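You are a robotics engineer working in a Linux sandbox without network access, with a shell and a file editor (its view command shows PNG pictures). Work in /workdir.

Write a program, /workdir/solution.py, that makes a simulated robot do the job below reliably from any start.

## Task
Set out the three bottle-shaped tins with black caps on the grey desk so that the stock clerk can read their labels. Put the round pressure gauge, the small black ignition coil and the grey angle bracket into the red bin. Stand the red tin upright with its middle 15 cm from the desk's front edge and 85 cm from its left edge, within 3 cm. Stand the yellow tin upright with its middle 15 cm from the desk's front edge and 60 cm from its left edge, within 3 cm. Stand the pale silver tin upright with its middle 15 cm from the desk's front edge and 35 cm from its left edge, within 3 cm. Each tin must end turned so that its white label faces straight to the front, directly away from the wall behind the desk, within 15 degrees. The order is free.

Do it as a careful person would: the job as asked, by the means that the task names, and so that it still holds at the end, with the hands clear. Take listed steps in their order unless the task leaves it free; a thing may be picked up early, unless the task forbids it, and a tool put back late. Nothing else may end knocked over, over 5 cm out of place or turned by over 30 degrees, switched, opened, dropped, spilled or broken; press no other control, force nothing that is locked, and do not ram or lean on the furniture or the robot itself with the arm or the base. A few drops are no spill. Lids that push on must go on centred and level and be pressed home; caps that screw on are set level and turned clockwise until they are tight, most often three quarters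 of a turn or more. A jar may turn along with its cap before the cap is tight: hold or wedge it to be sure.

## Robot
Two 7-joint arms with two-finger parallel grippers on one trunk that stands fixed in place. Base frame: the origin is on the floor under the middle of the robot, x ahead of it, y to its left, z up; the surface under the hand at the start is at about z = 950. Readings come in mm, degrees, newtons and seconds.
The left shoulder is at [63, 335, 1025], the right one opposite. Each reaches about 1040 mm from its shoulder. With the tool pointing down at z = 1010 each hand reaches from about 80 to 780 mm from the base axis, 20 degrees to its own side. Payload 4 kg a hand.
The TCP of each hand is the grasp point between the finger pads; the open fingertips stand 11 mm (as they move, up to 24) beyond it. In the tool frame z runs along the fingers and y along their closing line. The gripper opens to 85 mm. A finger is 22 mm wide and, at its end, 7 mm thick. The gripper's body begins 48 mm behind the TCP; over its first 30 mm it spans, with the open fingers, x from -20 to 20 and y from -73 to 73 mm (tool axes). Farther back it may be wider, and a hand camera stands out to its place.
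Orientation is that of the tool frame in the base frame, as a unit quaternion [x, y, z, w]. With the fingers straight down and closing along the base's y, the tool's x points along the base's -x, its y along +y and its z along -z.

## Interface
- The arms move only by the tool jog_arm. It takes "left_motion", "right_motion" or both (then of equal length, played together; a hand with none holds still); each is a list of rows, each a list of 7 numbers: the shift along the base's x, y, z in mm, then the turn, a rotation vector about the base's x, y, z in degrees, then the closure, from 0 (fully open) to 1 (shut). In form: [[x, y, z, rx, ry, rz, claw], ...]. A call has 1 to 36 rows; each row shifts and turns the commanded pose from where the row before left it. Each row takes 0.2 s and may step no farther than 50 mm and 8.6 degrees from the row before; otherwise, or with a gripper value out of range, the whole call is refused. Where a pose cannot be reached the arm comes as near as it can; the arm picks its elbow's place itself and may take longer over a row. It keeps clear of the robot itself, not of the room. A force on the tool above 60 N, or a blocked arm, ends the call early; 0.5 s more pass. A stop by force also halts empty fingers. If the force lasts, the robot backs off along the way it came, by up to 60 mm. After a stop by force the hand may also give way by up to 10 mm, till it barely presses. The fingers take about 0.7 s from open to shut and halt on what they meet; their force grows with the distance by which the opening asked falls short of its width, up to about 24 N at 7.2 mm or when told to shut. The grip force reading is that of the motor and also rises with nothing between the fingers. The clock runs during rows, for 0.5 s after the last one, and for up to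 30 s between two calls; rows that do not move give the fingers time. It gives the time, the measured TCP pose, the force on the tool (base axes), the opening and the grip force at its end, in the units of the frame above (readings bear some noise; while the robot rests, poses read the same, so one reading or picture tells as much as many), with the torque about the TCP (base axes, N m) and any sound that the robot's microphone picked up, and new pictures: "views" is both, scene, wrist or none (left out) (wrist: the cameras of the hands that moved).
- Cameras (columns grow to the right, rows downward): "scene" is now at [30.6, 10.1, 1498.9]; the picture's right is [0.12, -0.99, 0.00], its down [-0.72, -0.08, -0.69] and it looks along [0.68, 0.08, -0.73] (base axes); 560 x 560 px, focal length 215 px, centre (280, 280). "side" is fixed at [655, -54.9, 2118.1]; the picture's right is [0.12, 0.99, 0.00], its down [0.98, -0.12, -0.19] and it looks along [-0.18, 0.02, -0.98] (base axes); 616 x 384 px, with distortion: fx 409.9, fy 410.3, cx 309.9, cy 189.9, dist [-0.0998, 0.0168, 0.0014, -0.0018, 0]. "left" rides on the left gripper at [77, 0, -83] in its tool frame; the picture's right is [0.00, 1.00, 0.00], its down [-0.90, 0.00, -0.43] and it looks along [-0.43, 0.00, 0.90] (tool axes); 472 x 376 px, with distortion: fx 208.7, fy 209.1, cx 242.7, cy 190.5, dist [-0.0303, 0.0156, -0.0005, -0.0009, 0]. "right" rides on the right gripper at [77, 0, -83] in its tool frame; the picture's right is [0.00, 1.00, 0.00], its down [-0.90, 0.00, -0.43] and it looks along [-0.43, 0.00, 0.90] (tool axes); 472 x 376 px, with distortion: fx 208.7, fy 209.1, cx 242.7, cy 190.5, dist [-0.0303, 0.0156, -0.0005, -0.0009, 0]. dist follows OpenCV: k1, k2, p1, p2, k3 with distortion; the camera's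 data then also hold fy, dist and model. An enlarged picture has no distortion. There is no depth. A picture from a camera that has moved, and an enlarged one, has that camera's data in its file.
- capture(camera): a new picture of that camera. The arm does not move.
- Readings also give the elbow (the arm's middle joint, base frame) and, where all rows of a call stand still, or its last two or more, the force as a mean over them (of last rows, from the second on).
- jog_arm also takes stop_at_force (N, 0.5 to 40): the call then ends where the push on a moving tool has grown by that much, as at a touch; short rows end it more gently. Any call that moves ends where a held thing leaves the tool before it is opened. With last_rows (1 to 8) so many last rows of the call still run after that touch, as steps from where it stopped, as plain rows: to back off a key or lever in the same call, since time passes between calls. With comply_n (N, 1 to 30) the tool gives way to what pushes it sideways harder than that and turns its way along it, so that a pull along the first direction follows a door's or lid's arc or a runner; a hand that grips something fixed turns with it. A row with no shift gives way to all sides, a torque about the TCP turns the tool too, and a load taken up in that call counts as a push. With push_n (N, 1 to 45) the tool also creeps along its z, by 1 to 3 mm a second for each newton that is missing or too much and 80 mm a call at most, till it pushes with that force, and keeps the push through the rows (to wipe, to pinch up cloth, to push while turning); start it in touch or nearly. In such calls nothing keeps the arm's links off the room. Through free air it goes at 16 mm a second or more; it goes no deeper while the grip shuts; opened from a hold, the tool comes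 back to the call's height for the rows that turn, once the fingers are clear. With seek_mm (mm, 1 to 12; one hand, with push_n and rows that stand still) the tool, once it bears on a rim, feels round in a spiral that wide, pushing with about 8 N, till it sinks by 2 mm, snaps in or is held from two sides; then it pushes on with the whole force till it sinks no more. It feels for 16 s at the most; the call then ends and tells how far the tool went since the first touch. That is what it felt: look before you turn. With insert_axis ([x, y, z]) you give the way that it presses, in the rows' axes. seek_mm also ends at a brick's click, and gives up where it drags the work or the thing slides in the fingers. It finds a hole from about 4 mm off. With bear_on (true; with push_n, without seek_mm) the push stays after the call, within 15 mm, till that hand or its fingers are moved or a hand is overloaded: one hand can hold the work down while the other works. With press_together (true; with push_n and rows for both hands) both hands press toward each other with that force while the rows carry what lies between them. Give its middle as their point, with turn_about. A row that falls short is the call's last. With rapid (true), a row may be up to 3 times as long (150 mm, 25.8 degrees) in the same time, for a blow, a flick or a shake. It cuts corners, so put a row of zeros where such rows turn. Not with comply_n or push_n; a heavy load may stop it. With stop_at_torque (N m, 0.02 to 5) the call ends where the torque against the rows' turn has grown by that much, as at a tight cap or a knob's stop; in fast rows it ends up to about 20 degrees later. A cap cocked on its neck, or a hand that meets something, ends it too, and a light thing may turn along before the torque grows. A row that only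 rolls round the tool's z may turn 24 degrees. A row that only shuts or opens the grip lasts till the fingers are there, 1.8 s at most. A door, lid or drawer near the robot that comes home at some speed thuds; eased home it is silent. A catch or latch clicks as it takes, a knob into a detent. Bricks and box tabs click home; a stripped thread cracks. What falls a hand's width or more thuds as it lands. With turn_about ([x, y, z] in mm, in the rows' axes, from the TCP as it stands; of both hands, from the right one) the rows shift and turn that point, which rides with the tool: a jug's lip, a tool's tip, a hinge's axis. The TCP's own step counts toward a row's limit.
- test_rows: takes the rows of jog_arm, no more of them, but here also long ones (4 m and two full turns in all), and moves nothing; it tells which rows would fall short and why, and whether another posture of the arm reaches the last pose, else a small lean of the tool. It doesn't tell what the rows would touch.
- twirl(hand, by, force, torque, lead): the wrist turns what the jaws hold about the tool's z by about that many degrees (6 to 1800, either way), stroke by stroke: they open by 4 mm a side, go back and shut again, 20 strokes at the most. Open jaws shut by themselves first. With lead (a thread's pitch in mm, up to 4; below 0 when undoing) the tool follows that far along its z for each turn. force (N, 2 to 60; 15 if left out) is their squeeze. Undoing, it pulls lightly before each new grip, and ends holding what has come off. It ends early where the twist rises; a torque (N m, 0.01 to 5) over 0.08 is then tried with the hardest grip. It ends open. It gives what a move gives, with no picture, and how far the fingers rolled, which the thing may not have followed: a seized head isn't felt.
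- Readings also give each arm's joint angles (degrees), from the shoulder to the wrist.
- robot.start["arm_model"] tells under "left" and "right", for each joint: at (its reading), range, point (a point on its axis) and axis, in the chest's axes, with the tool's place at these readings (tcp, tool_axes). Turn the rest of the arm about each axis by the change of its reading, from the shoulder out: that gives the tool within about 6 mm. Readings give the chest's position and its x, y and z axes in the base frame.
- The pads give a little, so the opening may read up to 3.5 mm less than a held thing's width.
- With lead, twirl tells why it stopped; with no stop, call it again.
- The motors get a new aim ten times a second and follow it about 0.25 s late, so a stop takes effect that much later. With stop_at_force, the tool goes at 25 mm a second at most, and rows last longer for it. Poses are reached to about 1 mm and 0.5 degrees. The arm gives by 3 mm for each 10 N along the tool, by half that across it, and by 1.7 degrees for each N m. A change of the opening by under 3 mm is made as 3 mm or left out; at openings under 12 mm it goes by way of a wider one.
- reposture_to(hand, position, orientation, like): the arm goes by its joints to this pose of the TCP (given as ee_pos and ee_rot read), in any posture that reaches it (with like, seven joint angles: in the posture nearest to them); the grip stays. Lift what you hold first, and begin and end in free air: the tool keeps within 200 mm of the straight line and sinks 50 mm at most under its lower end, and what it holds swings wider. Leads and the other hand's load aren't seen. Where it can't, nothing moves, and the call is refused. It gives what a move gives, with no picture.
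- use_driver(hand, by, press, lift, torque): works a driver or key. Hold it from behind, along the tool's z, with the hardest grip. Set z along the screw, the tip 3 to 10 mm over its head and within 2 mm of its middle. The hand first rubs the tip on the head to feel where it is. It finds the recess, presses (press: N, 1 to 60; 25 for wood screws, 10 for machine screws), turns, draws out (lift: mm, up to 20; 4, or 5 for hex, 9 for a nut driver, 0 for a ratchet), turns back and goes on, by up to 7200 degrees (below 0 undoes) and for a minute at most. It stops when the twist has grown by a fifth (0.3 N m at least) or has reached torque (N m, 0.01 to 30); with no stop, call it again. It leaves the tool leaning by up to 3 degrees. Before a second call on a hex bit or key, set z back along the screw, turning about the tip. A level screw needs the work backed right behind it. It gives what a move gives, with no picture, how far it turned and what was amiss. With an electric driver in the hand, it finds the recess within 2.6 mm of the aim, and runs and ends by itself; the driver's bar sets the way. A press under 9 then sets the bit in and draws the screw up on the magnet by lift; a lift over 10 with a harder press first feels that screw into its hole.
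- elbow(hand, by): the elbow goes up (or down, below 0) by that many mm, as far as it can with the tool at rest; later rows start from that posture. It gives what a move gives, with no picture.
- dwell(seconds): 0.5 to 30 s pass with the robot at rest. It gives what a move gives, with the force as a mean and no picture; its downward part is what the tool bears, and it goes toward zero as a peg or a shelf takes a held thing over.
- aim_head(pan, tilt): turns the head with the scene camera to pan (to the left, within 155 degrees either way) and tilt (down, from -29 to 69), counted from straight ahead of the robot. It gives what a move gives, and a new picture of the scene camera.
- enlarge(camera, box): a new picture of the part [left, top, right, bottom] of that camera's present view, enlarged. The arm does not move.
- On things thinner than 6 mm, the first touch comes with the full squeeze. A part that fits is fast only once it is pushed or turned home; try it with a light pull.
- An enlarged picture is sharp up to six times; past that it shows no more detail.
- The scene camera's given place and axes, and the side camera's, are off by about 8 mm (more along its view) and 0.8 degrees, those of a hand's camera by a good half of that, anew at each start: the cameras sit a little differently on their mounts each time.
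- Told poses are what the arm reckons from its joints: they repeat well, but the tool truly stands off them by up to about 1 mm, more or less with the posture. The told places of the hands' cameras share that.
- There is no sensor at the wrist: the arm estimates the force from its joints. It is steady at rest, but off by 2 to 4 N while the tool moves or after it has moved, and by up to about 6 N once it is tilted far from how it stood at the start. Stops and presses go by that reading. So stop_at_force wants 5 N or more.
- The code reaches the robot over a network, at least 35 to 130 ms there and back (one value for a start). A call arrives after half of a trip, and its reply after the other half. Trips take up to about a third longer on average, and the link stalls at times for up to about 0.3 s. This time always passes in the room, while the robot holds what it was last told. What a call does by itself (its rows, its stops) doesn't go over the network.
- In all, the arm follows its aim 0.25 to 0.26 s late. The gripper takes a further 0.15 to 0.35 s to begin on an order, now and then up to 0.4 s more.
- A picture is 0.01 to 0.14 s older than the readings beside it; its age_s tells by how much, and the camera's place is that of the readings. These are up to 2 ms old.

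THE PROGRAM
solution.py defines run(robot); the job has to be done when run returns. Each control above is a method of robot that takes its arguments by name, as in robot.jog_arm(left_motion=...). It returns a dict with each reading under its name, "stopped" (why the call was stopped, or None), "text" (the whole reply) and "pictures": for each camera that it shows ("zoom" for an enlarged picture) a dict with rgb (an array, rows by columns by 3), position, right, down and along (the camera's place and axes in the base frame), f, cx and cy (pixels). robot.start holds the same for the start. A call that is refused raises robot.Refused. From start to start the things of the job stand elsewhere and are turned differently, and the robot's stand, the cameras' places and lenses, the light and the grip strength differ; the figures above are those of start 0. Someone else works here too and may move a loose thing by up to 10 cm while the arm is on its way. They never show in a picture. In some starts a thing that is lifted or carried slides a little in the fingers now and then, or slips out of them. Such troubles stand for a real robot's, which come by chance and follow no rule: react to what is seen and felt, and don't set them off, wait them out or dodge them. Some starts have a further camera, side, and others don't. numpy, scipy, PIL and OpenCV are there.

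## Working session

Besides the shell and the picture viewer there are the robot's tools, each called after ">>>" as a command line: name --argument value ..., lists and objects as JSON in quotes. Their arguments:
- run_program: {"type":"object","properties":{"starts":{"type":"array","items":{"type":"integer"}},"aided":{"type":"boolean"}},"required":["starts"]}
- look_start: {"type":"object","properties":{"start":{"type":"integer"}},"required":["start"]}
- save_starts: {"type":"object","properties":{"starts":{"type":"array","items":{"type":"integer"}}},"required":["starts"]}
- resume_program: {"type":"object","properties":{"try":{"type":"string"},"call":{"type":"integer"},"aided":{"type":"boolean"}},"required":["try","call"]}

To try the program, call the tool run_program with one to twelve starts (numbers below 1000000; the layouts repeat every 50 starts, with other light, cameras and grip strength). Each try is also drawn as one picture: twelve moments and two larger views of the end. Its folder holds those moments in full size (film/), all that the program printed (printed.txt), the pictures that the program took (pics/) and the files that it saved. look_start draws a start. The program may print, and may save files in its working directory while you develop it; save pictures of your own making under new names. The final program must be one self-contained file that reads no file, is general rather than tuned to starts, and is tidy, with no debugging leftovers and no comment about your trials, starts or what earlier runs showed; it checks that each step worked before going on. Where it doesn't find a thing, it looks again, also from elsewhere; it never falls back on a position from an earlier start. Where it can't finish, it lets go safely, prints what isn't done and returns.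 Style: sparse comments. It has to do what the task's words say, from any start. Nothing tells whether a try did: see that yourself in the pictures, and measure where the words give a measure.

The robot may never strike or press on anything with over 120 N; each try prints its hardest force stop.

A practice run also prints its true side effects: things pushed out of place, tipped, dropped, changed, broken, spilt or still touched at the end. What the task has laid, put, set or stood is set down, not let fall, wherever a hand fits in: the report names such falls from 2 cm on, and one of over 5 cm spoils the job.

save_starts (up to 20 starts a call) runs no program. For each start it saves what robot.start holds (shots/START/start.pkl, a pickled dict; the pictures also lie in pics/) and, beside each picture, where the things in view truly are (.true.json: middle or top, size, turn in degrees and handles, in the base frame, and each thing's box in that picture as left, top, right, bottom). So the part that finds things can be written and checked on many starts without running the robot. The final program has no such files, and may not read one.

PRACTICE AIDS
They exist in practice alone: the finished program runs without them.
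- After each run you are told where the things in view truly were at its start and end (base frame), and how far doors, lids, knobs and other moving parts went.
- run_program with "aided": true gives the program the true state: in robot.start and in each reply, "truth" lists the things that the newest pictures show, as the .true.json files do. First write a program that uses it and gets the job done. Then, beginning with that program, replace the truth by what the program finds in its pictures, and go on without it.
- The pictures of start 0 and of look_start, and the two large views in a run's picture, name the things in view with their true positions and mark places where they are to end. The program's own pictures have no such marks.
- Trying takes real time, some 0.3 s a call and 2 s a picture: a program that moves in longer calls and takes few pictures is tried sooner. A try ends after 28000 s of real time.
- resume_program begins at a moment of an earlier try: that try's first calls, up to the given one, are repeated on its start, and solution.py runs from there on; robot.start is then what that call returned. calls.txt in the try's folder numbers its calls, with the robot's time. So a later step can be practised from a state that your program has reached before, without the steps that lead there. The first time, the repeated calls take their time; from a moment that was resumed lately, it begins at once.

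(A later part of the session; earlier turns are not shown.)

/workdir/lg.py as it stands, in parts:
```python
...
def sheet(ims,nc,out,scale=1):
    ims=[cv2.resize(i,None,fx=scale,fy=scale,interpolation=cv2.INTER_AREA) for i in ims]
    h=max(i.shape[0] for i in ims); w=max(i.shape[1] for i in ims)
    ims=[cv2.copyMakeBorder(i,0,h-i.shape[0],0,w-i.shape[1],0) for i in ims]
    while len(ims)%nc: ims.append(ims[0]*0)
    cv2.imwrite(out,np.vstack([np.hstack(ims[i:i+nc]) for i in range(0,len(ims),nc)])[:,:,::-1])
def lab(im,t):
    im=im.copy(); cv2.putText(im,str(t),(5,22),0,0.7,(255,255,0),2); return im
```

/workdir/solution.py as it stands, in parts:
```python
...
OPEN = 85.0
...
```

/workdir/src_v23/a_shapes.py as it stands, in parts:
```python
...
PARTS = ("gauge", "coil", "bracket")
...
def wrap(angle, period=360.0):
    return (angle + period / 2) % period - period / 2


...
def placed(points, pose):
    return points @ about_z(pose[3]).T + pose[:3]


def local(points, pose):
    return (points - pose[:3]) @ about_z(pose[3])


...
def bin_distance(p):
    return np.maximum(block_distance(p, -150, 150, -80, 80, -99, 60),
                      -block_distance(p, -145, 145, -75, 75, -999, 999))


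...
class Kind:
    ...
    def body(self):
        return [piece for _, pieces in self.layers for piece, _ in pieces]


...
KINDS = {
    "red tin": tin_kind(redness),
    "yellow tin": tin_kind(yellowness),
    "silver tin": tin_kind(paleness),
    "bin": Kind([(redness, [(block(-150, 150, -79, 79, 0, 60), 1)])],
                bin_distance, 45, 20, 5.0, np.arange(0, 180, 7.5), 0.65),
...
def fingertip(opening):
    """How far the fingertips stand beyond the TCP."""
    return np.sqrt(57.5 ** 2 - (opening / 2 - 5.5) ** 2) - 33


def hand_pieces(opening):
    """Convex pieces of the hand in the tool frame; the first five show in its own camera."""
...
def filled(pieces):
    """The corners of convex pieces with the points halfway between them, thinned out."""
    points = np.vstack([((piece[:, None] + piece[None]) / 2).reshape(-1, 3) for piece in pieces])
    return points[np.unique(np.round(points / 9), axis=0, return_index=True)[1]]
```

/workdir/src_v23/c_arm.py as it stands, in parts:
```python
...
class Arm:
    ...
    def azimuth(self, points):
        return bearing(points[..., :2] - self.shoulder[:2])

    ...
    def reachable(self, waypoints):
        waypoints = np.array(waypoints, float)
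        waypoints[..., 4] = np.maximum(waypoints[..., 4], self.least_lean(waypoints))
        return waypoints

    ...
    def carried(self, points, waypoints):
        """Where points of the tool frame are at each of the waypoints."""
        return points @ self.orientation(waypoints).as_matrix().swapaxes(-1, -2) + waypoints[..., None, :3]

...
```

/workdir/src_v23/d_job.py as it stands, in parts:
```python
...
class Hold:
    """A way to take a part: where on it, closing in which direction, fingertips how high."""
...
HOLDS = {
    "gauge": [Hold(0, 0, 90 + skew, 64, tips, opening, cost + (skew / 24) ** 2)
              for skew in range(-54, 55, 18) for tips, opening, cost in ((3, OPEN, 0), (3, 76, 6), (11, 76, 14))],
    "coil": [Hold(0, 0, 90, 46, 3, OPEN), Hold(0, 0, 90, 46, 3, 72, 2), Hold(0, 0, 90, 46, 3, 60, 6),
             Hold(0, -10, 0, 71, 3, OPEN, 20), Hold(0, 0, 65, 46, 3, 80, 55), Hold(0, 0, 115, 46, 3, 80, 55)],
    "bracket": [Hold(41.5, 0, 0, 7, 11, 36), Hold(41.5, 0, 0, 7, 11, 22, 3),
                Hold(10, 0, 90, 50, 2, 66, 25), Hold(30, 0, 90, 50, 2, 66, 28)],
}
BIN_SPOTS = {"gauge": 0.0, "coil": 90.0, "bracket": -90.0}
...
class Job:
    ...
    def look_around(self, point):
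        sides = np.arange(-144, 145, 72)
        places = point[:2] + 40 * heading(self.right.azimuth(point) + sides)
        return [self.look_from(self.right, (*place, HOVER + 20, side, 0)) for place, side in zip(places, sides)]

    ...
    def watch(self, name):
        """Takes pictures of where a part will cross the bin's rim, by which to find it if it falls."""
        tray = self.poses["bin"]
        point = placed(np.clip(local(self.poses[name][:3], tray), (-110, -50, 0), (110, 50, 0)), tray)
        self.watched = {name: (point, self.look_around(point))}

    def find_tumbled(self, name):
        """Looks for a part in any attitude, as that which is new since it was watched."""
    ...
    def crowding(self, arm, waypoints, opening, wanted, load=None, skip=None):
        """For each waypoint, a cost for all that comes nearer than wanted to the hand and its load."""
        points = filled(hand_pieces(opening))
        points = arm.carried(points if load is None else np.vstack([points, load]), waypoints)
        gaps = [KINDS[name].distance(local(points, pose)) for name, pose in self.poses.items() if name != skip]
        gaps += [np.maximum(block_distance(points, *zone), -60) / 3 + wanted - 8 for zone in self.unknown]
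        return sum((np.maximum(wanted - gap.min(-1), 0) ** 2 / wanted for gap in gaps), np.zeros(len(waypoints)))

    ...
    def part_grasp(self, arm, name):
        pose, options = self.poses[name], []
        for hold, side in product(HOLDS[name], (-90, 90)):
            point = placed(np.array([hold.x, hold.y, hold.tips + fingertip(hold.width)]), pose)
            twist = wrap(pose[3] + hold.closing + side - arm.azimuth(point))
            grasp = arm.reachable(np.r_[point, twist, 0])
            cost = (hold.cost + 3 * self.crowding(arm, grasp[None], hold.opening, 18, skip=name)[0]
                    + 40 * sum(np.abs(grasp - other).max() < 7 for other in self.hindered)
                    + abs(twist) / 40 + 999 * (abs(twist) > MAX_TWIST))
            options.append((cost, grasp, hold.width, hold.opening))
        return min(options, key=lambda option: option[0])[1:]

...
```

View /workdir/v/vw.png

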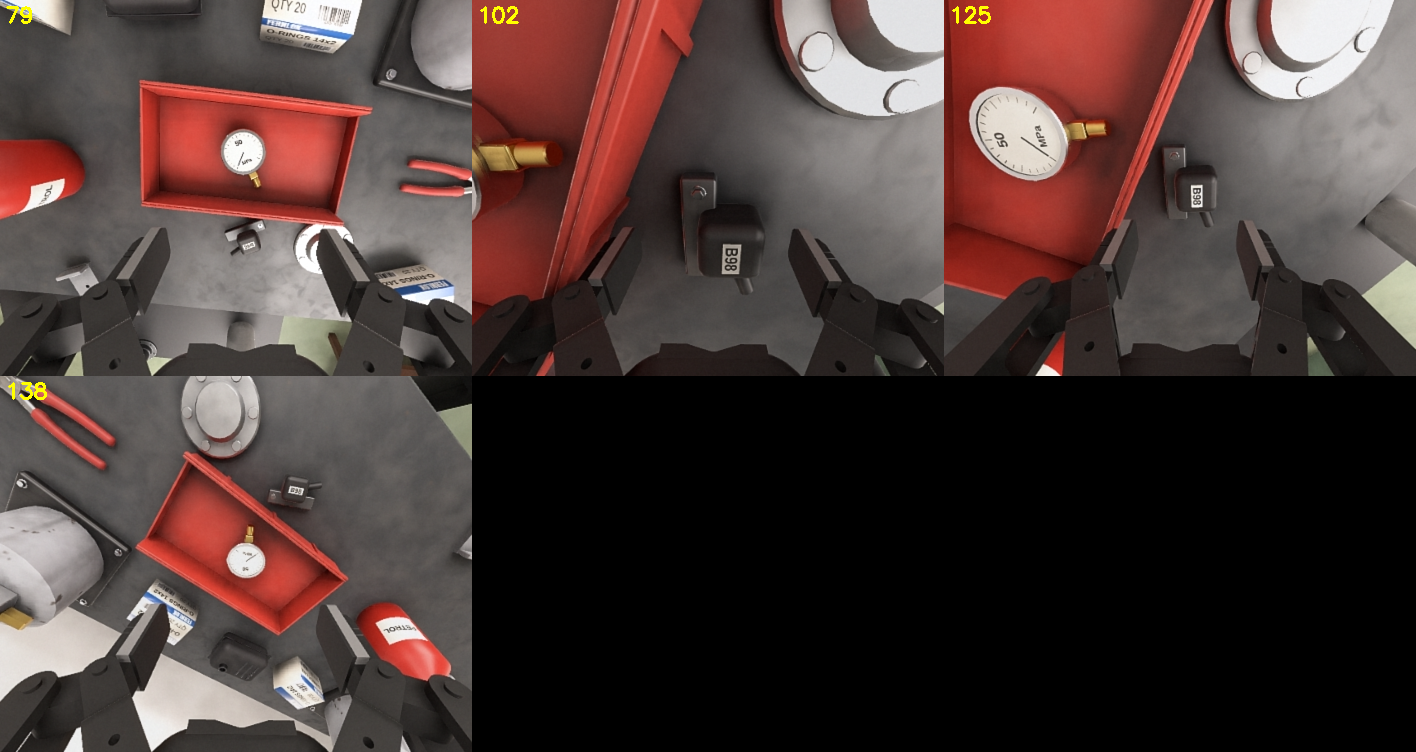

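```bash
cd /workdir && cat dev.sh; sed -n 1,30p ev.py; cat > gap.py <<'E'
import sys
src=''.join(open(f'src/{f}').read() for f in ('a_shapes.py','b_vision.py','c_arm.py','d_job.py'))
exec(src)
class R: start={}
job=Job(R); arm=job.right
def gaps(name,pose,holds):
    out=[]
    for hold,side in product(holds,(-90,90)):
        point=placed(np.array([hold.x,hold.y,hold.tips+fingertip(hold.width)]),pose)
        twist=wrap(pose[3]+hold.closing+side-arm.azimuth(point))
        g=arm.reachable(np.r_[point,twist,0])
        pts=arm.carried(filled(hand_pieces(hold.opening)),g[None])
        out.append(bin_distance(local(pts,tray)).min() if abs(twist)<=160 else -99)
    return np.array(out).reshape(-1,2).max(1)
tray=np.array([670,-281,950,90.])
extra={'coil':[Hold(0,6,90,32,16,46),Hold(0,-1,0,32,18,44)],'bracket':[Hold(-15,0,90,50,2,66)],'gauge':[]}
np.set_printoptions(precision=0,suppress=True,linewidth=200)
print(gaps('coil',np.array([529,-295,950,118.]),HOLDS['coil']+extra['coil']))
for name in PARTS:
  for gap in (10,15,20,30):
    res=[];res2=[]
    for yaw in range(0,360,15):
        pose=np.array([500,-290,950,yaw*1.0]); body=placed(np.vstack(KINDS[name].body),pose)
        pose[0]+=590-gap-body[:,0].max()
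        res.append(gaps(name,pose,[h for h in HOLDS[name] if h.cost<50]).max()); res2.append(max(res[-1],gaps(name,pose,extra[name]).max() if extra[name] else -99))
    print(name,gap,np.array(res)); 
    if extra[name]: print('   new ',np.array(res2))
E
python gap.py
python - <<'E'
from ev import *
import glob
from PIL import Image
ims=[]
for n in (96,98,102,112,114,153,155,167,192,194,202,204):
    f=glob.glob(f'runs/025_start34/pics/{n:03d}_*.png')
    if f: ims.append(lab(np.array(Image.open(f[0]).convert('RGB')),n))
sheet(ims,3,'v/vw.png')
E
```

```text
#!/bin/bash
cd /workdir; ./build.sh; cat prog.py src/z_dev.py > solution.py; python -m pyflakes prog.py 2>/dev/null; python -c "import solution"
from lg import *
from prog import *
import prog
NAMES={'red tin':'empty petrol tin','yellow tin':'empty oil tin','silver tin':'sample tin','bin':'parts bin','gauge':'pressure gauge','coil':'ignition coil','bracket':'engine bracket'}
def tpose(truth,n):
    t=truth[NAMES[n]]; c=np.array(t['centre'],float); yaw=t['yaw']
    if n=='gauge': yaw-=90; c[:2]-=14.5*heading(yaw)
    if n=='bin': yaw+=90
    if n in TINS: yaw-=90
    return np.r_[c[:2],t['foot_top_z'][0],wrap(yaw)]
def mkview(e,err=np.zeros(6)):
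    cover=[]
    if e['hand']:
        R=Rotation.from_quat(e['rot']).as_matrix(); cover=[p@R.T+e['pos'] for p in hand_pieces(e['opening'])[:5]]
    return View(e['hand'] or 'scene',e['pic'],err[e['hand'] or 'scene'] if isinstance(err,dict) else err,cover)
def perr(n,p,t):
    if p is None: return np.array([999,999,0])
    return np.r_[p[:2]-t[:2],0 if n in TINS else wrap(p[3]-t[3],180 if n=='bin' else 360)]
[-2. -2. -0.  2.  1.  4. 13. 21.]
gauge 10 [35. 35. 35. 27. 19.  3. -0.  3. 17. 13. 17. 20. 24. 20. 17. 13. 17.  3. -0.  3. 19. 27. 35. 35.]
gauge 15 [36. 35. 35. 32. 24.  6. -0.  6. 22. 18. 22. 25. 28. 25. 22. 18. 22.  6. -0.  6. 24. 32. 35. 36.]
gauge 20 [38. 38. 35. 35. 29. 11.  3. 11. 27. 23. 27. 30. 33. 30. 27. 23. 27. 11.  3. 11. 29. 35. 35. 38.]
gauge 30 [43. 42. 40. 35. 35. 21.  8. 21. 35. 33. 35. 35. 35. 35. 35. 33. 35. 21.  8. 21. 35. 35. 35. 42.]
coil 10 [26. 14.  3.  1. -0. -1.  4. -1. -0.  1.  3. 14. 26.  7. -2. -1. -1.  7. 22.  8.  0. -0.  1. 12.]
   new  [27. 21. 14.  8.  9. 12. 15. 12.  9.  8. 14. 21. 27. 11. -0. -1.  5.  9. 22. 10.  8.  7.  7. 16.]
coil 15 [30. 19.  8. -0. -0.  0.  8.  0. -0. -0.  8. 19. 30. 12. -2. -1. -1. 12. 24. 13.  3. -1.  6. 17.]
   new  [32. 26. 18. 12. 12. 16. 20. 16. 12. 12. 18. 26. 32. 16.  1.  3.  8. 13. 24. 14. 11.  8. 10. 21.]
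coil 20 [31. 24. 13.  3.  1.  4. 13.  4.  1.  3. 13. 24. 31. 17. -0. -1.  2. 17. 25. 18.  8.  1. 11. 22.]
   new  [37. 30. 23. 16. 17. 21. 25. 21. 17. 16. 23. 30. 37. 20.  6.  7. 10. 17. 26. 18. 15. 11. 15. 25.]
coil 30 [31. 31. 23. 13.  5. 13. 22. 13.  5. 13. 23. 31. 31. 27.  9. -0. 11. 25. 25. 25. 18.  9. 21. 31.]
   new  [46. 40. 32. 25. 26. 30. 34. 30. 26. 25. 32. 40. 46. 30. 14. 11. 18. 26. 35. 28. 24. 20. 24. 35.]
bracket 10 [25. 14.  3. -1. -1.  7. 16. 27. 36. 45. 50. 54. 54. 54. 50. 45. 36. 27. 16.  7. -1. -1.  3. 14.]
   new  [29. 29. 25. 10. -0.  7. 16. 27. 36. 45. 50. 54. 54. 54. 50. 45. 36. 27. 16.  7. -0. 10. 25. 30.]
bracket 15 [29. 19.  8.  1.  2. 11. 21. 32. 41. 50. 55. 59. 59. 59. 55. 50. 41. 32. 21. 11.  2.  1.  8. 19.]
   new  [29. 29. 30. 15.  2. 11. 21. 32. 41. 50. 55. 59. 59. 59. 55. 50. 41. 32. 21. 11.  2. 15. 30. 32.]
bracket 20 [29. 24. 13.  2.  7. 16. 26. 36. 41. 55. 60. 64. 64. 64. 60. 55. 46. 36. 26. 16.  7.  2. 13. 24.]
   new  [29. 29. 35. 20.  7. 16. 26. 36. 41. 55. 60. 64. 64. 64. 60. 55. 46. 36. 26. 16.  7. 20. 35. 35.]
bracket 30 [29. 29. 23. 12. 15. 25. 36. 41. 41. 65. 70. 73. 74. 73. 70. 65. 52. 41. 36. 25. 15. 12. 23. 29.]
   new  [29. 29. 42. 30. 15. 25. 36. 41. 41. 65. 70. 73. 74. 73. 70. 65. 52. 41. 36. 25. 15. 30. 42. 41.]
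```

View /workdir/v/vw.png

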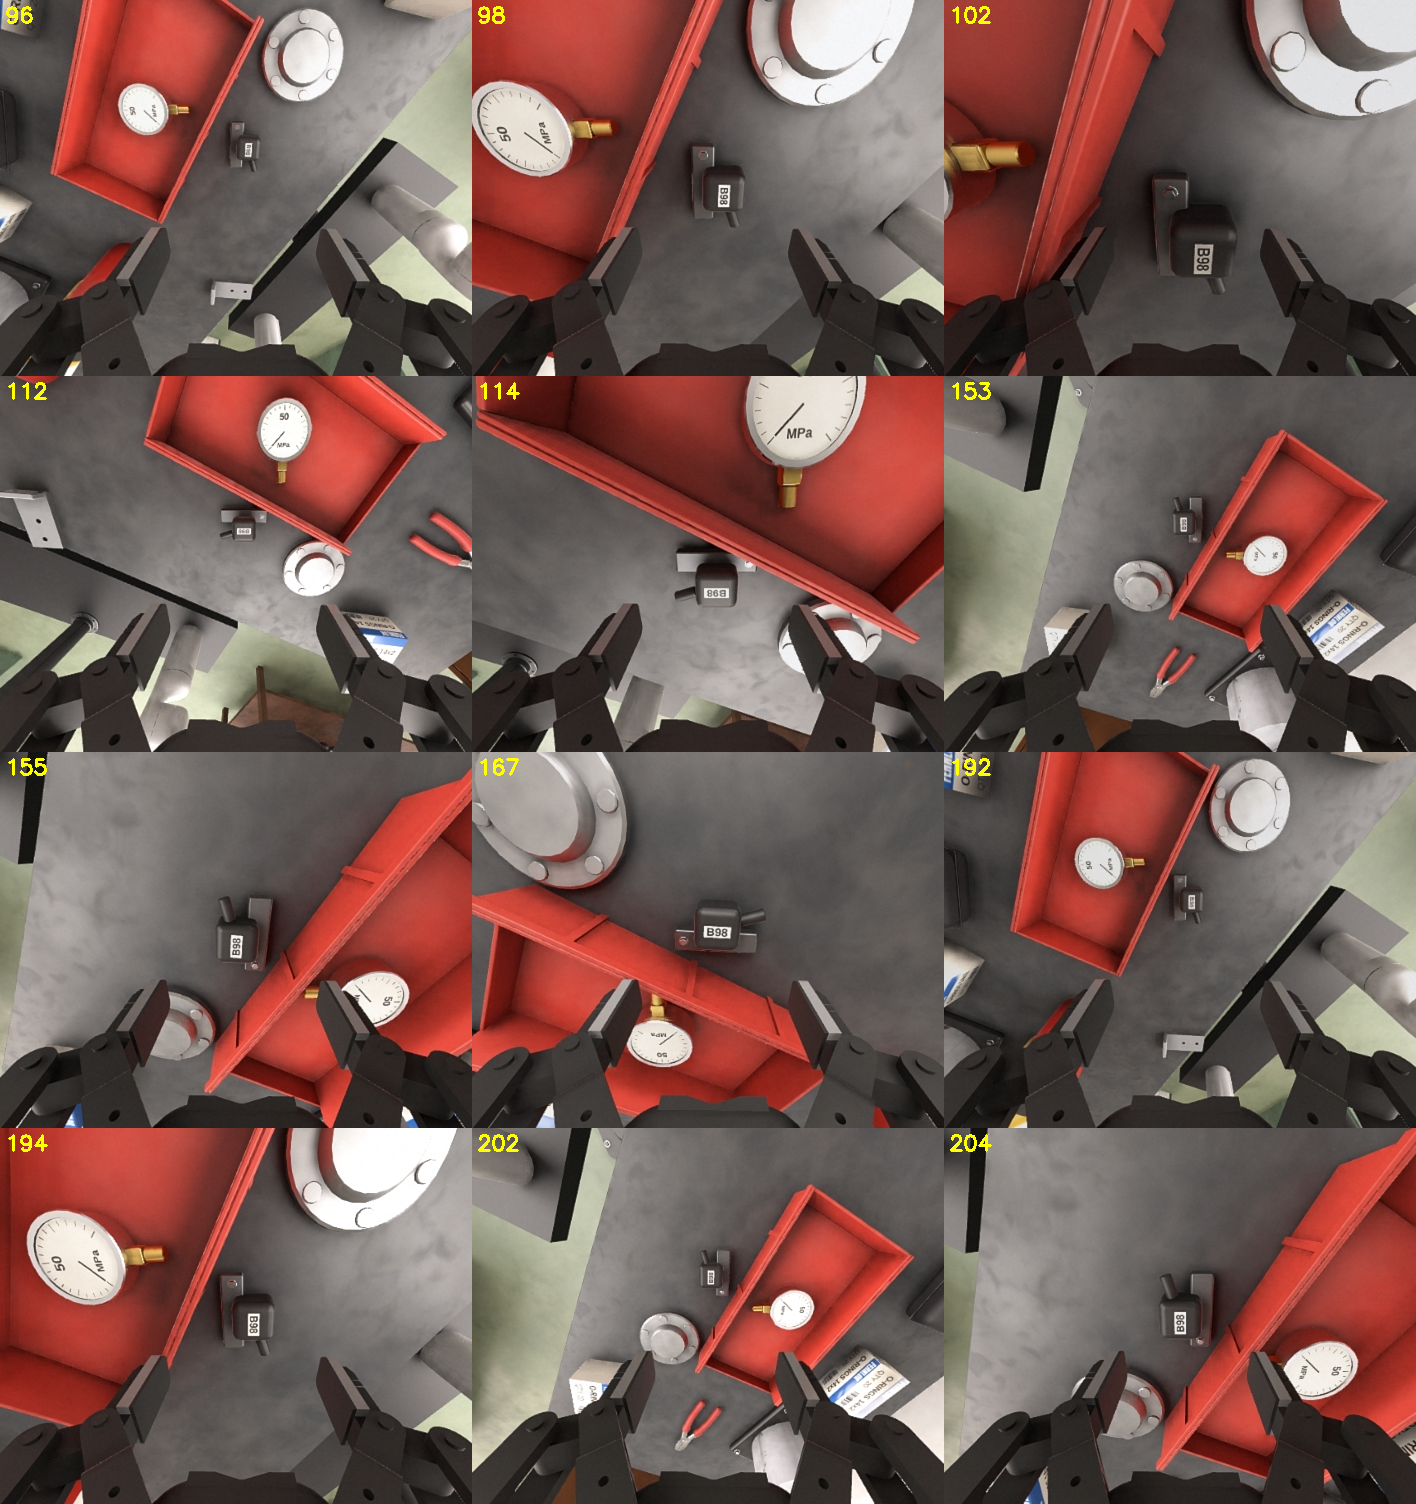

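```bash
cd /workdir && cp solution.py solution_v23_clean.py && python - <<'E'
p='src/d_job.py'; s=open(p).read()
old='''             Hold(0, -10, 0, 71, 3, OPEN, 20), Hold(0, 0, 65, 46, 3, 80, 55), Hold(0, 0, 115, 46, 3, 80, 55)],
    "bracket": [Hold(41.5, 0, 0, 7, 11, 36), Hold(41.5, 0, 0, 7, 11, 22, 3),
                Hold(10, 0, 90, 50, 2, 66, 25), Hold(30, 0, 90, 50, 2, 66, 28)],
'''
new='''             Hold(0, -10, 0, 71, 3, OPEN, 20), Hold(0, 6, 90, 32, 16, 46, 20), Hold(0, -2, 0, 32, 17, 44, 25),
             Hold(0, 0, 65, 46, 3, 80, 55), Hold(0, 0, 115, 46, 3, 80, 55)],
    "bracket": [Hold(41.5, 0, 0, 7, 11, 36), Hold(41.5, 0, 0, 7, 11, 22, 3),
                Hold(10, 0, 90, 50, 2, 66, 25), Hold(30, 0, 90, 50, 2, 66, 28), Hold(-12, 0, 90, 50, 2, 62, 45)],
'''
assert old in s; s=s.replace(old,new)
old='''            cost = (hold.cost + 3 * self.crowding(arm, grasp[None], hold.opening, 18, skip=name)[0]
                    + 40 * sum('''
new='''            near, grazing = (self.crowding(arm, grasp[None], hold.opening, gap, skip=name)[0] for gap in (18, 6))
            cost = (hold.cost + 3 * near + 15 * grazing
                    + 40 * sum('''
assert old in s; s=s.replace(old,new)
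old='''        self.watched = {name: (point, self.look_around(point))}
'''
new='''        self.watched = {name: (point, self.look_around(point))}
        self.doubtful.clear()
'''
assert old in s; s=s.replace(old,new)
open(p,'w').write(s)
E
./dev.sh; cat >> solution.py <<'E'
Job.stand=lambda s,n:True
_pg=Job.part_grasp
def _forced(s,arm,n):
    k=int(abs(s.left.robot.start['left_ee_pos'][0]*10))%2
    if n=='coil': HOLDS[n]=[[Hold(0, 6, 90, 32, 16, 46, 20), Hold(0, -2, 0, 32, 17, 44, 25)][k]]
    if n=='bracket': HOLDS[n]=[Hold(-12, 0, 90, 50, 2, 62, 45)]
    r=_pg(s,arm,n); print('GRASP',n,k,r); return r
Job.part_grasp=_forced
E
python -c "import solution"
```

```text
(no output)
```

>>> run_program --starts '[34,84,134,36,5,12]' --aided true

```text
start 34: the program ran to its end; ended at 300 s after 140 calls; force stops 0; side effects: none; picture: runs/026_start34/film.png
truly, at the start (base frame, mm): pressure gauge middle [387.0, -308.0, 963.0], turned -92.0 degrees; parts bin middle [670.0, -281.0, 980.0], turned 0.0 degrees; ignition coil middle [529.0, -295.0, 966.0], turned 118.0 degrees; engine bracket middle [387.0, 2.0, 965.0], turned 24.0 degrees; empty petrol tin middle [613.0, 39.0, 1036.0], turned -39.0 degrees; grey desk top [700.0, -60.0, 950.0], turned -90.0 degrees; empty oil tin middle [650.0, 179.0, 1036.0], turned -10.0 degrees; sample tin middle [659.0, 326.0, 1036.0], turned 100.0 degrees; empty petrol tin cap middle [613.0, 39.0, 1116.0], turned -39.0 degrees; end cover middle [522.0, -434.0, 962.0], turned -114.0 degrees; empty oil tin cap middle [650.0, 179.0, 1116.0], turned -10.0 degrees; sample tin cap middle [659.0, 326.0, 1116.0], turned 100.0 degrees; seal box middle [451.0, -596.0, 980.0], turned -71.0 degrees
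truly, at the end (base frame, mm): pressure gauge middle [678.0, -271.0, 967.0], turned 120.0 degrees; parts bin middle [670.0, -281.0, 980.0], turned 0.0 degrees; ignition coil middle [672.0, -185.0, 970.0], turned 90.0 degrees; engine bracket middle [673.0, -366.0, 969.0], turned -90.0 degrees; empty petrol tin middle [613.0, 39.0, 1036.0], turned -39.0 degrees; grey desk top [700.0, -60.0, 950.0], turned -90.0 degrees; empty oil tin middle [650.0, 179.0, 1036.0], turned -10.0 degrees; sample tin middle [659.0, 326.0, 1036.0], turned 100.0 degrees; seal box middle [451.0, -596.0, 980.0], turned -71.0 degrees; end cover middle [522.0, -434.0, 962.0], turned -114.0 degrees; sample tin cap middle [659.0, 326.0, 1116.0], turned 100.0 degrees; pliers middle [657.0, -628.0, 958.0], turned -91.0 degrees; empty oil tin cap middle [650.0, 179.0, 1116.0], turned -10.0 degrees

start 84: the program ran to its end; ended at 281 s after 131 calls; force stops 0; side effects: none; picture: runs/026_start84/film.png
truly, at the start (base frame, mm): pressure gauge middle [387.0, -308.0, 963.0], turned -92.0 degrees; parts bin middle [670.0, -281.0, 980.0], turned 0.0 degrees; ignition coil middle [529.0, -295.0, 966.0], turned 118.0 degrees; engine bracket middle [387.0, 2.0, 965.0], turned 24.0 degrees; empty petrol tin middle [613.0, 39.0, 1036.0], turned -39.0 degrees; grey desk top [700.0, -60.0, 950.0], turned -90.0 degrees; empty oil tin middle [650.0, 179.0, 1036.0], turned -10.0 degrees; sample tin middle [659.0, 326.0, 1036.0], turned 100.0 degrees; empty petrol tin cap middle [613.0, 39.0, 1116.0], turned -39.0 degrees; empty oil tin cap middle [650.0, 179.0, 1116.0], turned -10.0 degrees; sample tin cap middle [659.0, 326.0, 1116.0], turned 100.0 degrees; end cover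 middle [522.0, -434.0, 962.0], turned -114.0 degrees
truly, at the end (base frame, mm): pressure gauge middle [665.0, -286.0, 967.0], turned -60.0 degrees; parts bin middle [670.0, -281.0, 980.0], turned 0.0 degrees; ignition coil middle [672.0, -194.0, 970.0], turned -180.0 degrees; engine bracket middle [673.0, -370.0, 969.0], turned -91.0 degrees; empty petrol tin middle [613.0, 39.0, 1036.0], turned -39.0 degrees; grey desk top [700.0, -60.0, 950.0], turned -90.0 degrees; empty oil tin middle [650.0, 179.0, 1036.0], turned -10.0 degrees; sample tin middle [659.0, 326.0, 1036.0], turned 100.0 degrees; seal box middle [451.0, -596.0, 980.0], turned -71.0 degrees; end cover middle [522.0, -434.0, 962.0], turned -114.0 degrees; sample tin cap middle [659.0, 326.0, 1116.0], turned 100.0 degrees; pliers middle [657.0, -628.0, 958.0], turned -91.0 degrees; empty oil tin cap middle [650.0, 179.0, 1116.0], turned -10.0 degrees

start 134: the program ran to its end; ended at 300 s after 138 calls; force stops 0; side effects: none; picture: runs/026_start134/film.png
truly, at the start (base frame, mm): pressure gauge middle [387.0, -308.0, 963.0], turned -92.0 degrees; parts bin middle [670.0, -281.0, 980.0], turned 0.0 degrees; ignition coil middle [529.0, -295.0, 966.0], turned 118.0 degrees; engine bracket middle [387.0, 2.0, 965.0], turned 24.0 degrees; empty petrol tin middle [613.0, 39.0, 1036.0], turned -39.0 degrees; grey desk top [700.0, -60.0, 950.0], turned -90.0 degrees; empty oil tin middle [650.0, 179.0, 1036.0], turned -10.0 degrees; sample tin middle [659.0, 326.0, 1036.0], turned 100.0 degrees; empty petrol tin cap middle [613.0, 39.0, 1116.0], turned -39.0 degrees; empty oil tin cap middle [650.0, 179.0, 1116.0], turned -10.0 degrees; end cover middle [522.0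, -434.0, 962.0], turned -114.0 degrees; sample tin cap middle [659.0, 326.0, 1116.0], turned 100.0 degrees; seal box middle [451.0, -596.0, 980.0], turned -71.0 degrees
truly, at the end (base frame, mm): pressure gauge middle [664.0, -275.0, 967.0], turned -120.0 degrees; parts bin middle [670.0, -281.0, 980.0], turned 0.0 degrees; ignition coil middle [671.0, -189.0, 970.0], turned 90.0 degrees; engine bracket middle [672.0, -372.0, 969.0], turned 90.0 degrees; empty petrol tin middle [613.0, 39.0, 1036.0], turned -39.0 degrees; grey desk top [700.0, -60.0, 950.0], turned -90.0 degrees; empty oil tin middle [650.0, 179.0, 1036.0], turned -10.0 degrees; sample tin middle [659.0, 326.0, 1036.0], turned 100.0 degrees; seal box middle [451.0, -596.0, 980.0], turned -71.0 degrees; end cover middle [522.0, -434.0, 962.0], turned -114.0 degrees; sample tin cap middle [659.0, 326.0, 1116.0], turned 100.0 degrees; pliers middle [657.0, -628.0, 958.0], turned -91.0 degrees; empty oil tin cap middle [650.0, 179.0, 1116.0], turned -10.0 degrees

start 36: the program ran to its end; ended at 314 s after 154 calls; force stops 0; side effects: none; picture: runs/026_start36/film.png
truly, at the start (base frame, mm): pressure gauge middle [371.0, -272.0, 963.0], turned 159.0 degrees; parts bin middle [561.0, -380.0, 980.0], turned 0.0 degrees; ignition coil middle [344.0, -404.0, 966.0], turned -101.0 degrees; engine bracket middle [344.0, -111.0, 965.0], turned -95.0 degrees; empty petrol tin middle [542.0, -142.0, 1036.0], turned -115.0 degrees; grey desk top [650.0, -110.0, 950.0], turned -90.0 degrees; empty oil tin middle [551.0, 50.0, 1036.0], turned 134.0 degrees; sample tin middle [558.0, 238.0, 1036.0], turned 9.0 degrees; empty oil tin cap middle [551.0, 50.0, 1116.0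], turned 134.0 degrees; empty petrol tin cap middle [542.0, -142.0, 1116.0], turned -114.0 degrees; sample tin cap middle [558.0, 238.0, 1116.0], turned 9.0 degrees; end cover middle [413.0, -533.0, 962.0], turned -114.0 degrees; pump body middle [749.0, 165.0, 1035.0], turned -97.0 degrees; seal box middle [753.0, -59.0, 980.0], turned -104.0 degrees
truly, at the end (base frame, mm): pressure gauge middle [555.0, -372.0, 967.0], turned -119.0 degrees; parts bin middle [561.0, -380.0, 980.0], turned 0.0 degrees; ignition coil middle [567.0, -288.0, 970.0], turned -90.0 degrees; engine bracket middle [566.0, -469.0, 969.0], turned -91.0 degrees; empty petrol tin middle [542.0, -142.0, 1036.0], turned -115.0 degrees; grey desk top [650.0, -110.0, 950.0], turned -90.0 degrees; empty oil tin middle [551.0, 50.0, 1036.0], turned 134.0 degrees; sample tin middle [558.0, 238.0, 1036.0], turned 9.0 degrees; end cover middle [413.0, -533.0, 962.0], turned -114.0 degrees; seal box middle [342.0, -695.0, 980.0], turned -71.0 degrees; sample tin cap middle [558.0, 238.0, 1116.0], turned 9.0 degrees; rucksack middle [694.0, 498.0, 1169.0], turned -80.0 degrees; empty petrol tin cap middle [542.0, -142.0, 1116.0], turned -114.0 degrees; pliers middle [548.0, -727.0, 958.0], turned -91.0 degrees

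start 5: the program ran to its end; ended at 293 s after 139 calls; force stops 0; side effects: none; picture: runs/026_start5/film.png
truly, at the start (base frame, mm): pressure gauge middle [412.0, -119.0, 963.0], turned 173.0 degrees; parts bin middle [620.0, -303.0, 980.0], turned 0.0 degrees; ignition coil middle [432.0, -326.0, 966.0], turned 71.0 degrees; engine bracket middle [393.0, 154.0, 965.0], turned -68.0 degrees; empty petrol tin middle [589.0, 2.0, 1036.0], turned 135.0 degrees; grey desk top [650.0, -110.0, 950.0], turned -90.0 degrees; empty oil tin middle [567.0, 185.0, 1036.0], turned -103.0 degrees; sample tin middle [596.0, 321.0, 1036.0], turned -147.0 degrees; empty oil tin cap middle [567.0, 185.0, 1116.0], turned -103.0 degrees; empty petrol tin cap middle [589.0, 2.0, 1116.0], turned 135.0 degrees; sample tin cap middle [596.0, 321.0, 1116.0], turned -147.0 degrees; end cover middle [472.0, -456.0, 962.0], turned -114.0 degrees
truly, at the end (base frame, mm): pressure gauge middle [613.0, -292.0, 967.0], turned -119.0 degrees; parts bin middle [620.0, -303.0, 980.0], turned 0.0 degrees; ignition coil middle [622.0, -212.0, 970.0], turned 90.0 degrees; engine bracket middle [623.0, -391.0, 969.0], turned -90.0 degrees; empty petrol tin middle [589.0, 2.0, 1036.0], turned 135.0 degrees; grey desk top [650.0, -110.0, 950.0], turned -90.0 degrees; empty oil tin middle [567.0, 185.0, 1036.0], turned -103.0 degrees; sample tin middle [596.0, 321.0, 1036.0], turned -147.0 degrees; seal box middle [401.0, -618.0, 980.0], turned -71.0 degrees; end cover middle [472.0, -456.0, 962.0], turned -114.0 degrees; sample tin cap middle [596.0, 321.0, 1116.0], turned -147.0 degrees; empty oil tin cap middle [567.0, 185.0, 1116.0], turned -103.0 degrees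; pliers middle [607.0, -650.0, 958.0], turned -91.0 degrees

start 12: the program ran to its end; ended at 309 s after 151 calls; force stops 0; side effects: none; picture: runs/026_start12/film.png
truly, at the start (base frame, mm): pressure gauge middle [334.0, -300.0, 963.0], turned 157.0 degrees; parts bin middle [533.0, -430.0, 980.0], turned 0.0 degrees; ignition coil middle [320.0, -427.0, 966.0], turned -32.0 degrees; engine bracket middle [388.0, -18.0, 965.0], turned 92.0 degrees; empty petrol tin middle [499.0, -157.0, 1036.0], turned -26.0 degrees; grey desk top [600.0, -160.0, 950.0], turned -90.0 degrees; empty oil tin middle [507.0, 53.0, 1036.0], turned -143.0 degrees; sample tin middle [508.0, 212.0, 1036.0], turned -70.0 degrees; empty oil tin cap middle [507.0, 53.0, 1116.0], turned -143.0 degrees; empty petrol tin cap middle [499.0, -157.0, 1116.0], turned -26.0 degrees; sample tin cap middle [508.0, 212.0, 1116.0], turned -70.0 degrees; end cover middle [385.0, -583.0, 962.0], turned -114.0 degrees; pump body middle [721.0, 115.0, 1035.0], turned -97.0 degrees; silencer middle [748.0, -280.0, 977.0], turned -83.0 degrees; seal box middle [726.0, -109.0, 980.0], turned -104.0 degrees
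truly, at the end (base frame, mm): pressure gauge middle [525.0, -431.0, 967.0], turned -60.0 degrees; parts bin middle [533.0, -430.0, 980.0], turned 0.0 degrees; ignition coil middle [535.0, -336.0, 970.0], turned 180.0 degrees; engine bracket middle [535.0, -515.0, 969.0], turned 90.0 degrees; empty petrol tin middle [499.0, -157.0, 1036.0], turned -26.0 degrees; grey desk top [600.0, -160.0, 950.0], turned -90.0 degrees; empty oil tin middle [507.0, 53.0, 1036.0], turned -143.0 degrees; sample tin middle [508.0, 212.0, 1036.0], turned -70.0 degrees; end cover middle [385.0, -583.0, 962.0], turned -114.0 degrees; sample tin cap middle [508.0, 212.0, 1116.0], turned -70.0 degrees; seal box middle [314.0, -745.0, 980.0], turned -71.0 degrees; rucksack middle [666.0, 448.0, 1169.0], turned -80.0 degrees; empty petrol tin cap middle [499.0, -157.0, 1116.0], turned -26.0 degrees; pliers middle [520.0, -777.0, 958.0], turned -91.0 degrees
```

```bash
cd /workdir && for s in 34 84 134 36 5 12; do echo == $s; grep -E "^GRASP (coil|bracket)|^SUNK|^the |Trace|Error" runs/026_start$s/printed.txt | cut -c1-130; done; grep -A22 "GRASP coil" runs/026_start84/printed.txt | cut -c1-170
```

```text
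== 34
SUNK#52 gauge 9.0 fit0 0.31 max 0.59 true 9 z 1025
GRASP coil 0 (array([ 528.1, -299.3,  989.5,  -62. ,    0. ]), 32, 46)
SUNK#90 coil 0.0 fit0 0.85 max 0.85 true 0 z 988
GRASP bracket 0 (array([377.2,  -4.3, 973.1, -20.9,   0. ]), 50, 62)
SUNK#124 bracket 0.0 fit0 0.71 max 0.71 true 1 z 988
== 84
SUNK#49 gauge 0.0 fit0 0.78 max 0.78 true 1 z 1026
GRASP coil 1 (array([ 533.7, -289.5,  990.5,   23. ,    0. ]), 32, 44)
SUNK#82 coil 0.0 fit0 0.86 max 0.86 true 0 z 988
GRASP bracket 1 (array([378.8,  -2.4, 973.1, -21.7,   0. ]), 50, 62)
SUNK#116 bracket 0.0 fit0 0.63 max 0.63 true 0 z 988
== 134
SUNK#52 gauge 4.5 fit0 0.50 max 0.74 true 4 z 1025
GRASP coil 0 (array([ 524.1, -298.1,  989.5,  -66.8,    0. ]), 32, 46)
SUNK#89 coil 0.0 fit0 0.72 max 0.72 true -1 z 987
GRASP bracket 0 (array([376.4,  -3.9, 973.1, -21.7,   0. ]), 50, 62)
SUNK#123 bracket 0.0 fit0 0.64 max 0.64 true 0 z 988
== 36
SUNK#52 gauge 0.0 fit0 0.59 max 0.59 true 0 z 987
GRASP coil 0 (array([ 349.9, -407.2,  989.5,  -87.2,    0. ]), 32, 46)
SUNK#87 coil 0.0 fit0 0.76 max 0.76 true 0 z 987
GRASP bracket 0 (array([346.1, -99.3, 973.1,  45. ,   0. ]), 50, 62)
the bracket slipped out of the fingers
GRASP bracket 0 (array([342.1, -98.3, 973.1,  56.5,   0. ]), 50, 62)
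SUNK#139 bracket 0.0 fit0 0.82 max 0.82 true -0 z 988
== 5
SUNK#53 gauge 0.0 fit0 0.60 max 0.60 true 0 z 987
GRASP coil 0 (array([ 428.3, -322.4,  989.5,   68.6,    0. ]), 32, 46)
SUNK#88 coil 0.0 fit0 0.67 max 0.67 true 1 z 988
GRASP bracket 0 (array([388.1, 166. , 973.1,  55.3,   0. ]), 50, 62)
SUNK#124 bracket 0.0 fit0 0.84 max 0.84 true 0 z 988
== 12
SUNK#50 gauge 0.0 fit0 0.42 max 0.42 true 1 z 988
GRASP coil 1 (array([ 319. , -430.3,  990.5,   75.7,    0. ]), 32, 44)
the fingers missed the coil
GRASP coil 1 (array([ 320. , -428.8,  990.5,   78. ,    0. ]), 32, 44)
the coil lies elsewhere now
GRASP coil 1 (array([ 303.7, -492.5,  990.5,   81.6,    0. ]), 32, 44)
SUNK#100 coil 0.0 fit0 0.61 max 0.61 true 0 z 988
GRASP bracket 1 (array([388.7, -29.3, 973.1,  47.6,   0. ]), 50, 62)
SUNK#135 bracket 0.0 fit0 0.66 max 0.66 true 1 z 988
GRASP coil 1 (array([ 533.7, -289.5,  990.5,   23. ,    0. ]), 32, 44)
   #71 t182 right 18rows [ 534.  -289.1 1199.6] op 44.4 j [  4  25  -2  45   1 110  23]    gf 0.0
spot#72 coil right True [0.74, 0.7] [ 531.5 -293.5  950.   117. ] ERR [ 2.5  1.5  0.  -1. ]
   #73 t184 right 5rows [ 533.3 -292.9 1064.9] op 44.4 j [ 2 23 -3 74  1 83 22]    gf 0.0
spot#74 coil right True [0.73, 0.68] [ 531.  -294.4  950.   118.3] ERR [2.  0.6 0.  0.3]
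   #75 t186 right 2rows [ 532.6 -293.9 1036.1] op 44.4 j [ 2 24 -3 79  1 78 23]    gf 0.1
   #76 t189 right 7rows g [ 532.6 -292.8  990.4] op 44.4 j [ 2 25 -3 84  1 70 22]    gf 0.4
spot#77 coil right True [0.64, 0.62] [ 531.5 -294.8  950.   116.8] ERR [ 2.5  0.2  0.  -1.2]
   #78 t192 right 4rows [ 532.6 -293.   990.9] op 36.0 j [ 2 25 -3 84  1 70 22]    gf 37.5
slot coil [ 673.  -189.5  994.5   76.6    0. ] crowd [0.]
   #80 t193 right 3rows [ 532.8 -292.7 1028.7] op 36.0 j [ 2 24 -3 80  1 77 22]    gf 37.2
BINMOVED#81 False
SUNK#82 coil 0.0 fit0 0.86 max 0.86 true 0 z 988
   #83 t196 right 12rows [ 673.7 -189.2 1065.8] op 36.0 j [ 10  49 -14  28  11 102  74]    gf 37.5
   #84 t199 right 8rows g [ 673.1 -189.3 1016.9] op 36.0 j [  9  49 -14  37  11  94  73]    gf 38.1
   #85 t202 right 13rows g [ 672.8 -189.3  995.3] op 36.0 j [  8  49 -14  41  11  90  72] row 9 (right hand): TOUCH   gf 37.3
   #86 t203 right 6rows g [ 672.7 -189.3  995.3] op 36.0 j [  8  49 -14  42  11  90  72] row 4 (right hand): TOUCH   gf 37.4
   #87 t204 right 4rows [ 672.7 -189.4  995.3] op 36.0 j [  8  49 -14  41  11  90  72]    gf 37.6
   #88 t206 right 4rows [ 672.7 -189.4  995.3] op 50.4 j [  8  49 -14  41  11  90  72]    gf 0.2
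   #89 t207 right 3rows [ 672.5 -189.1 1035. ] op 50.4 j [  9  50 -14  33  11  98  73]    gf 0.0
   #90 t209 right 5rows [ 672.2 -189.3 1199.9] op 50.4 j [  9  37 -15  28  10  98  74]    gf 0.0
   #91 t211 right 4rows [ 673.  -189.3 1200.1] op 85.2 j [  9  38 -15  28  10  98  74]    gf 0.1
   #92 t215 right 14rows [ 643.3 -280.5 1199.5] op 85.2 j [  4  35  -3  29   2 104   0]    gf 0.0
```

```bash
cd /workdir && for s in 34 134 36 5 12; do echo == $s; grep -A12 "GRASP coil" runs/026_start$s/printed.txt | grep -E "4rows|spot|^the" | cut -c1-140 | head -12; done
```

```text
== 34
spot#80 coil right True [0.72, 0.69] [ 531.7 -295.5  950.   117.8] ERR [ 2.7 -0.5  0.  -0.2]
spot#82 coil right True [0.72, 0.71] [ 531.7 -294.4  950.   118.2] ERR [2.7 0.6 0.  0.2]
spot#85 coil right True [0.7, 0.68] [ 520.8 -299.5  950.   299. ] ERR [  -8.2   -4.5    0.  -179. ]
   #86 t214 right 4rows [ 526.7 -297.   989.6] op 36.0 j [  9  24   8  86  -3  70 -62]    gf 36.7
== 134
spot#79 coil right True [0.71, 0.69] [ 529.9 -295.3  950.   117.6] ERR [ 0.9 -0.3  0.  -0.4]
spot#81 coil right True [0.73, 0.73] [ 530.5 -295.8  950.   475.6] ERR [ 1.5 -0.8  0.  -2.4]
spot#84 coil right True [0.74, 0.73] [ 520.  -301.8  950.   297.7] ERR [ -9.   -6.8   0.  179.7]
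   #85 t212 right 4rows [ 525.3 -298.5  990. ] op 36.0 j [  9  24   8  86  -3  70 -65]    gf 36.4
== 36
   #76 t198 right 34rows [ 350.2 -406.6 1200.2] op 46.4 j [  1  -2  15  80   0 102 -87]    gf 0.0
spot#77 coil right True [0.75, 0.62] [ 344.1 -405.3  950.   260.8] ERR [ 0.1 -1.3  0.   1.8]
spot#79 coil right True [0.76, 0.66] [ 344.5 -405.3  950.   261.5] ERR [ 0.5 -1.3  0.   2.5]
spot#82 coil right True [0.7, 0.65] [ 344.5 -405.3  950.   262.2] ERR [ 0.5 -1.3  0.   3.2]
   #83 t207 right 4rows [ 351.1 -406.3  990.2] op 36.1 j [ -1   3  15 115   0  62 -82]    gf 28.5
== 5
spot#78 coil right True [0.76, 0.69] [ 432.1 -325.3  950.    69.7] ERR [ 0.1  0.7  0.  -1.3]
spot#80 coil right True [0.75, 0.7] [ 432.1 -324.8  950.    72. ] ERR [0.1 1.2 0.  1. ]
spot#83 coil right True [0.7, 0.7] [ 432.5 -324.4  950.    73.5] ERR [0.5 1.6 0.  2.5]
   #84 t204 right 4rows [ 426.7 -323.5  990.3] op 36.0 j [  2  12   1 104   0  64  72]    gf 35.8
== 12
spot#75 coil right True [0.76, 0.6] [ 320.1 -426.6  950.   327.2] ERR [ 0.1  0.4  0.  -0.8]
spot#77 coil right True [0.69, 0.57] [ 321.  -427.1  950.   328. ] ERR [ 1.  -0.1  0.   0. ]
spot#80 coil right False [0.54, 0.51]
   #81 t197 right 4rows [ 320.6 -428.9  990.8] op 0.0 j [-22   0  -1 118   0  62  80]    gf 29.0
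the fingers missed the coil
   #82 t199 right 4rows [ 320.5 -428.9  990.8] op 14.0 j [-22   0  -1 118   0  62  80]    gf 0.0
spot#87 coil right True [0.75, 0.61] [ 305.1 -491.   950.   318.5] ERR [ 0.1 -0.   0.   0.5]
the coil lies elsewhere now
   #88 t210 right 4rows [ 321.  -428.8 1200. ] op 84.8 j [-20  -4   0  82   0 102  79]    gf 0.2
spot#90 coil right True [0.76, 0.59] [ 305.1 -490.1  950.   316.1] ERR [ 0.1  0.9  0.  -1.9]
spot#92 coil right True [0.66, 0.54] [ 305.4 -490.5  950.   316.1] ERR [ 0.4  0.5  0.  -1.9]
spot#95 coil right True [0.62, 0.55] [ 305.4 -490.6  950.   317.8] ERR [ 0.4 -0.6  0.  -1.2]
```

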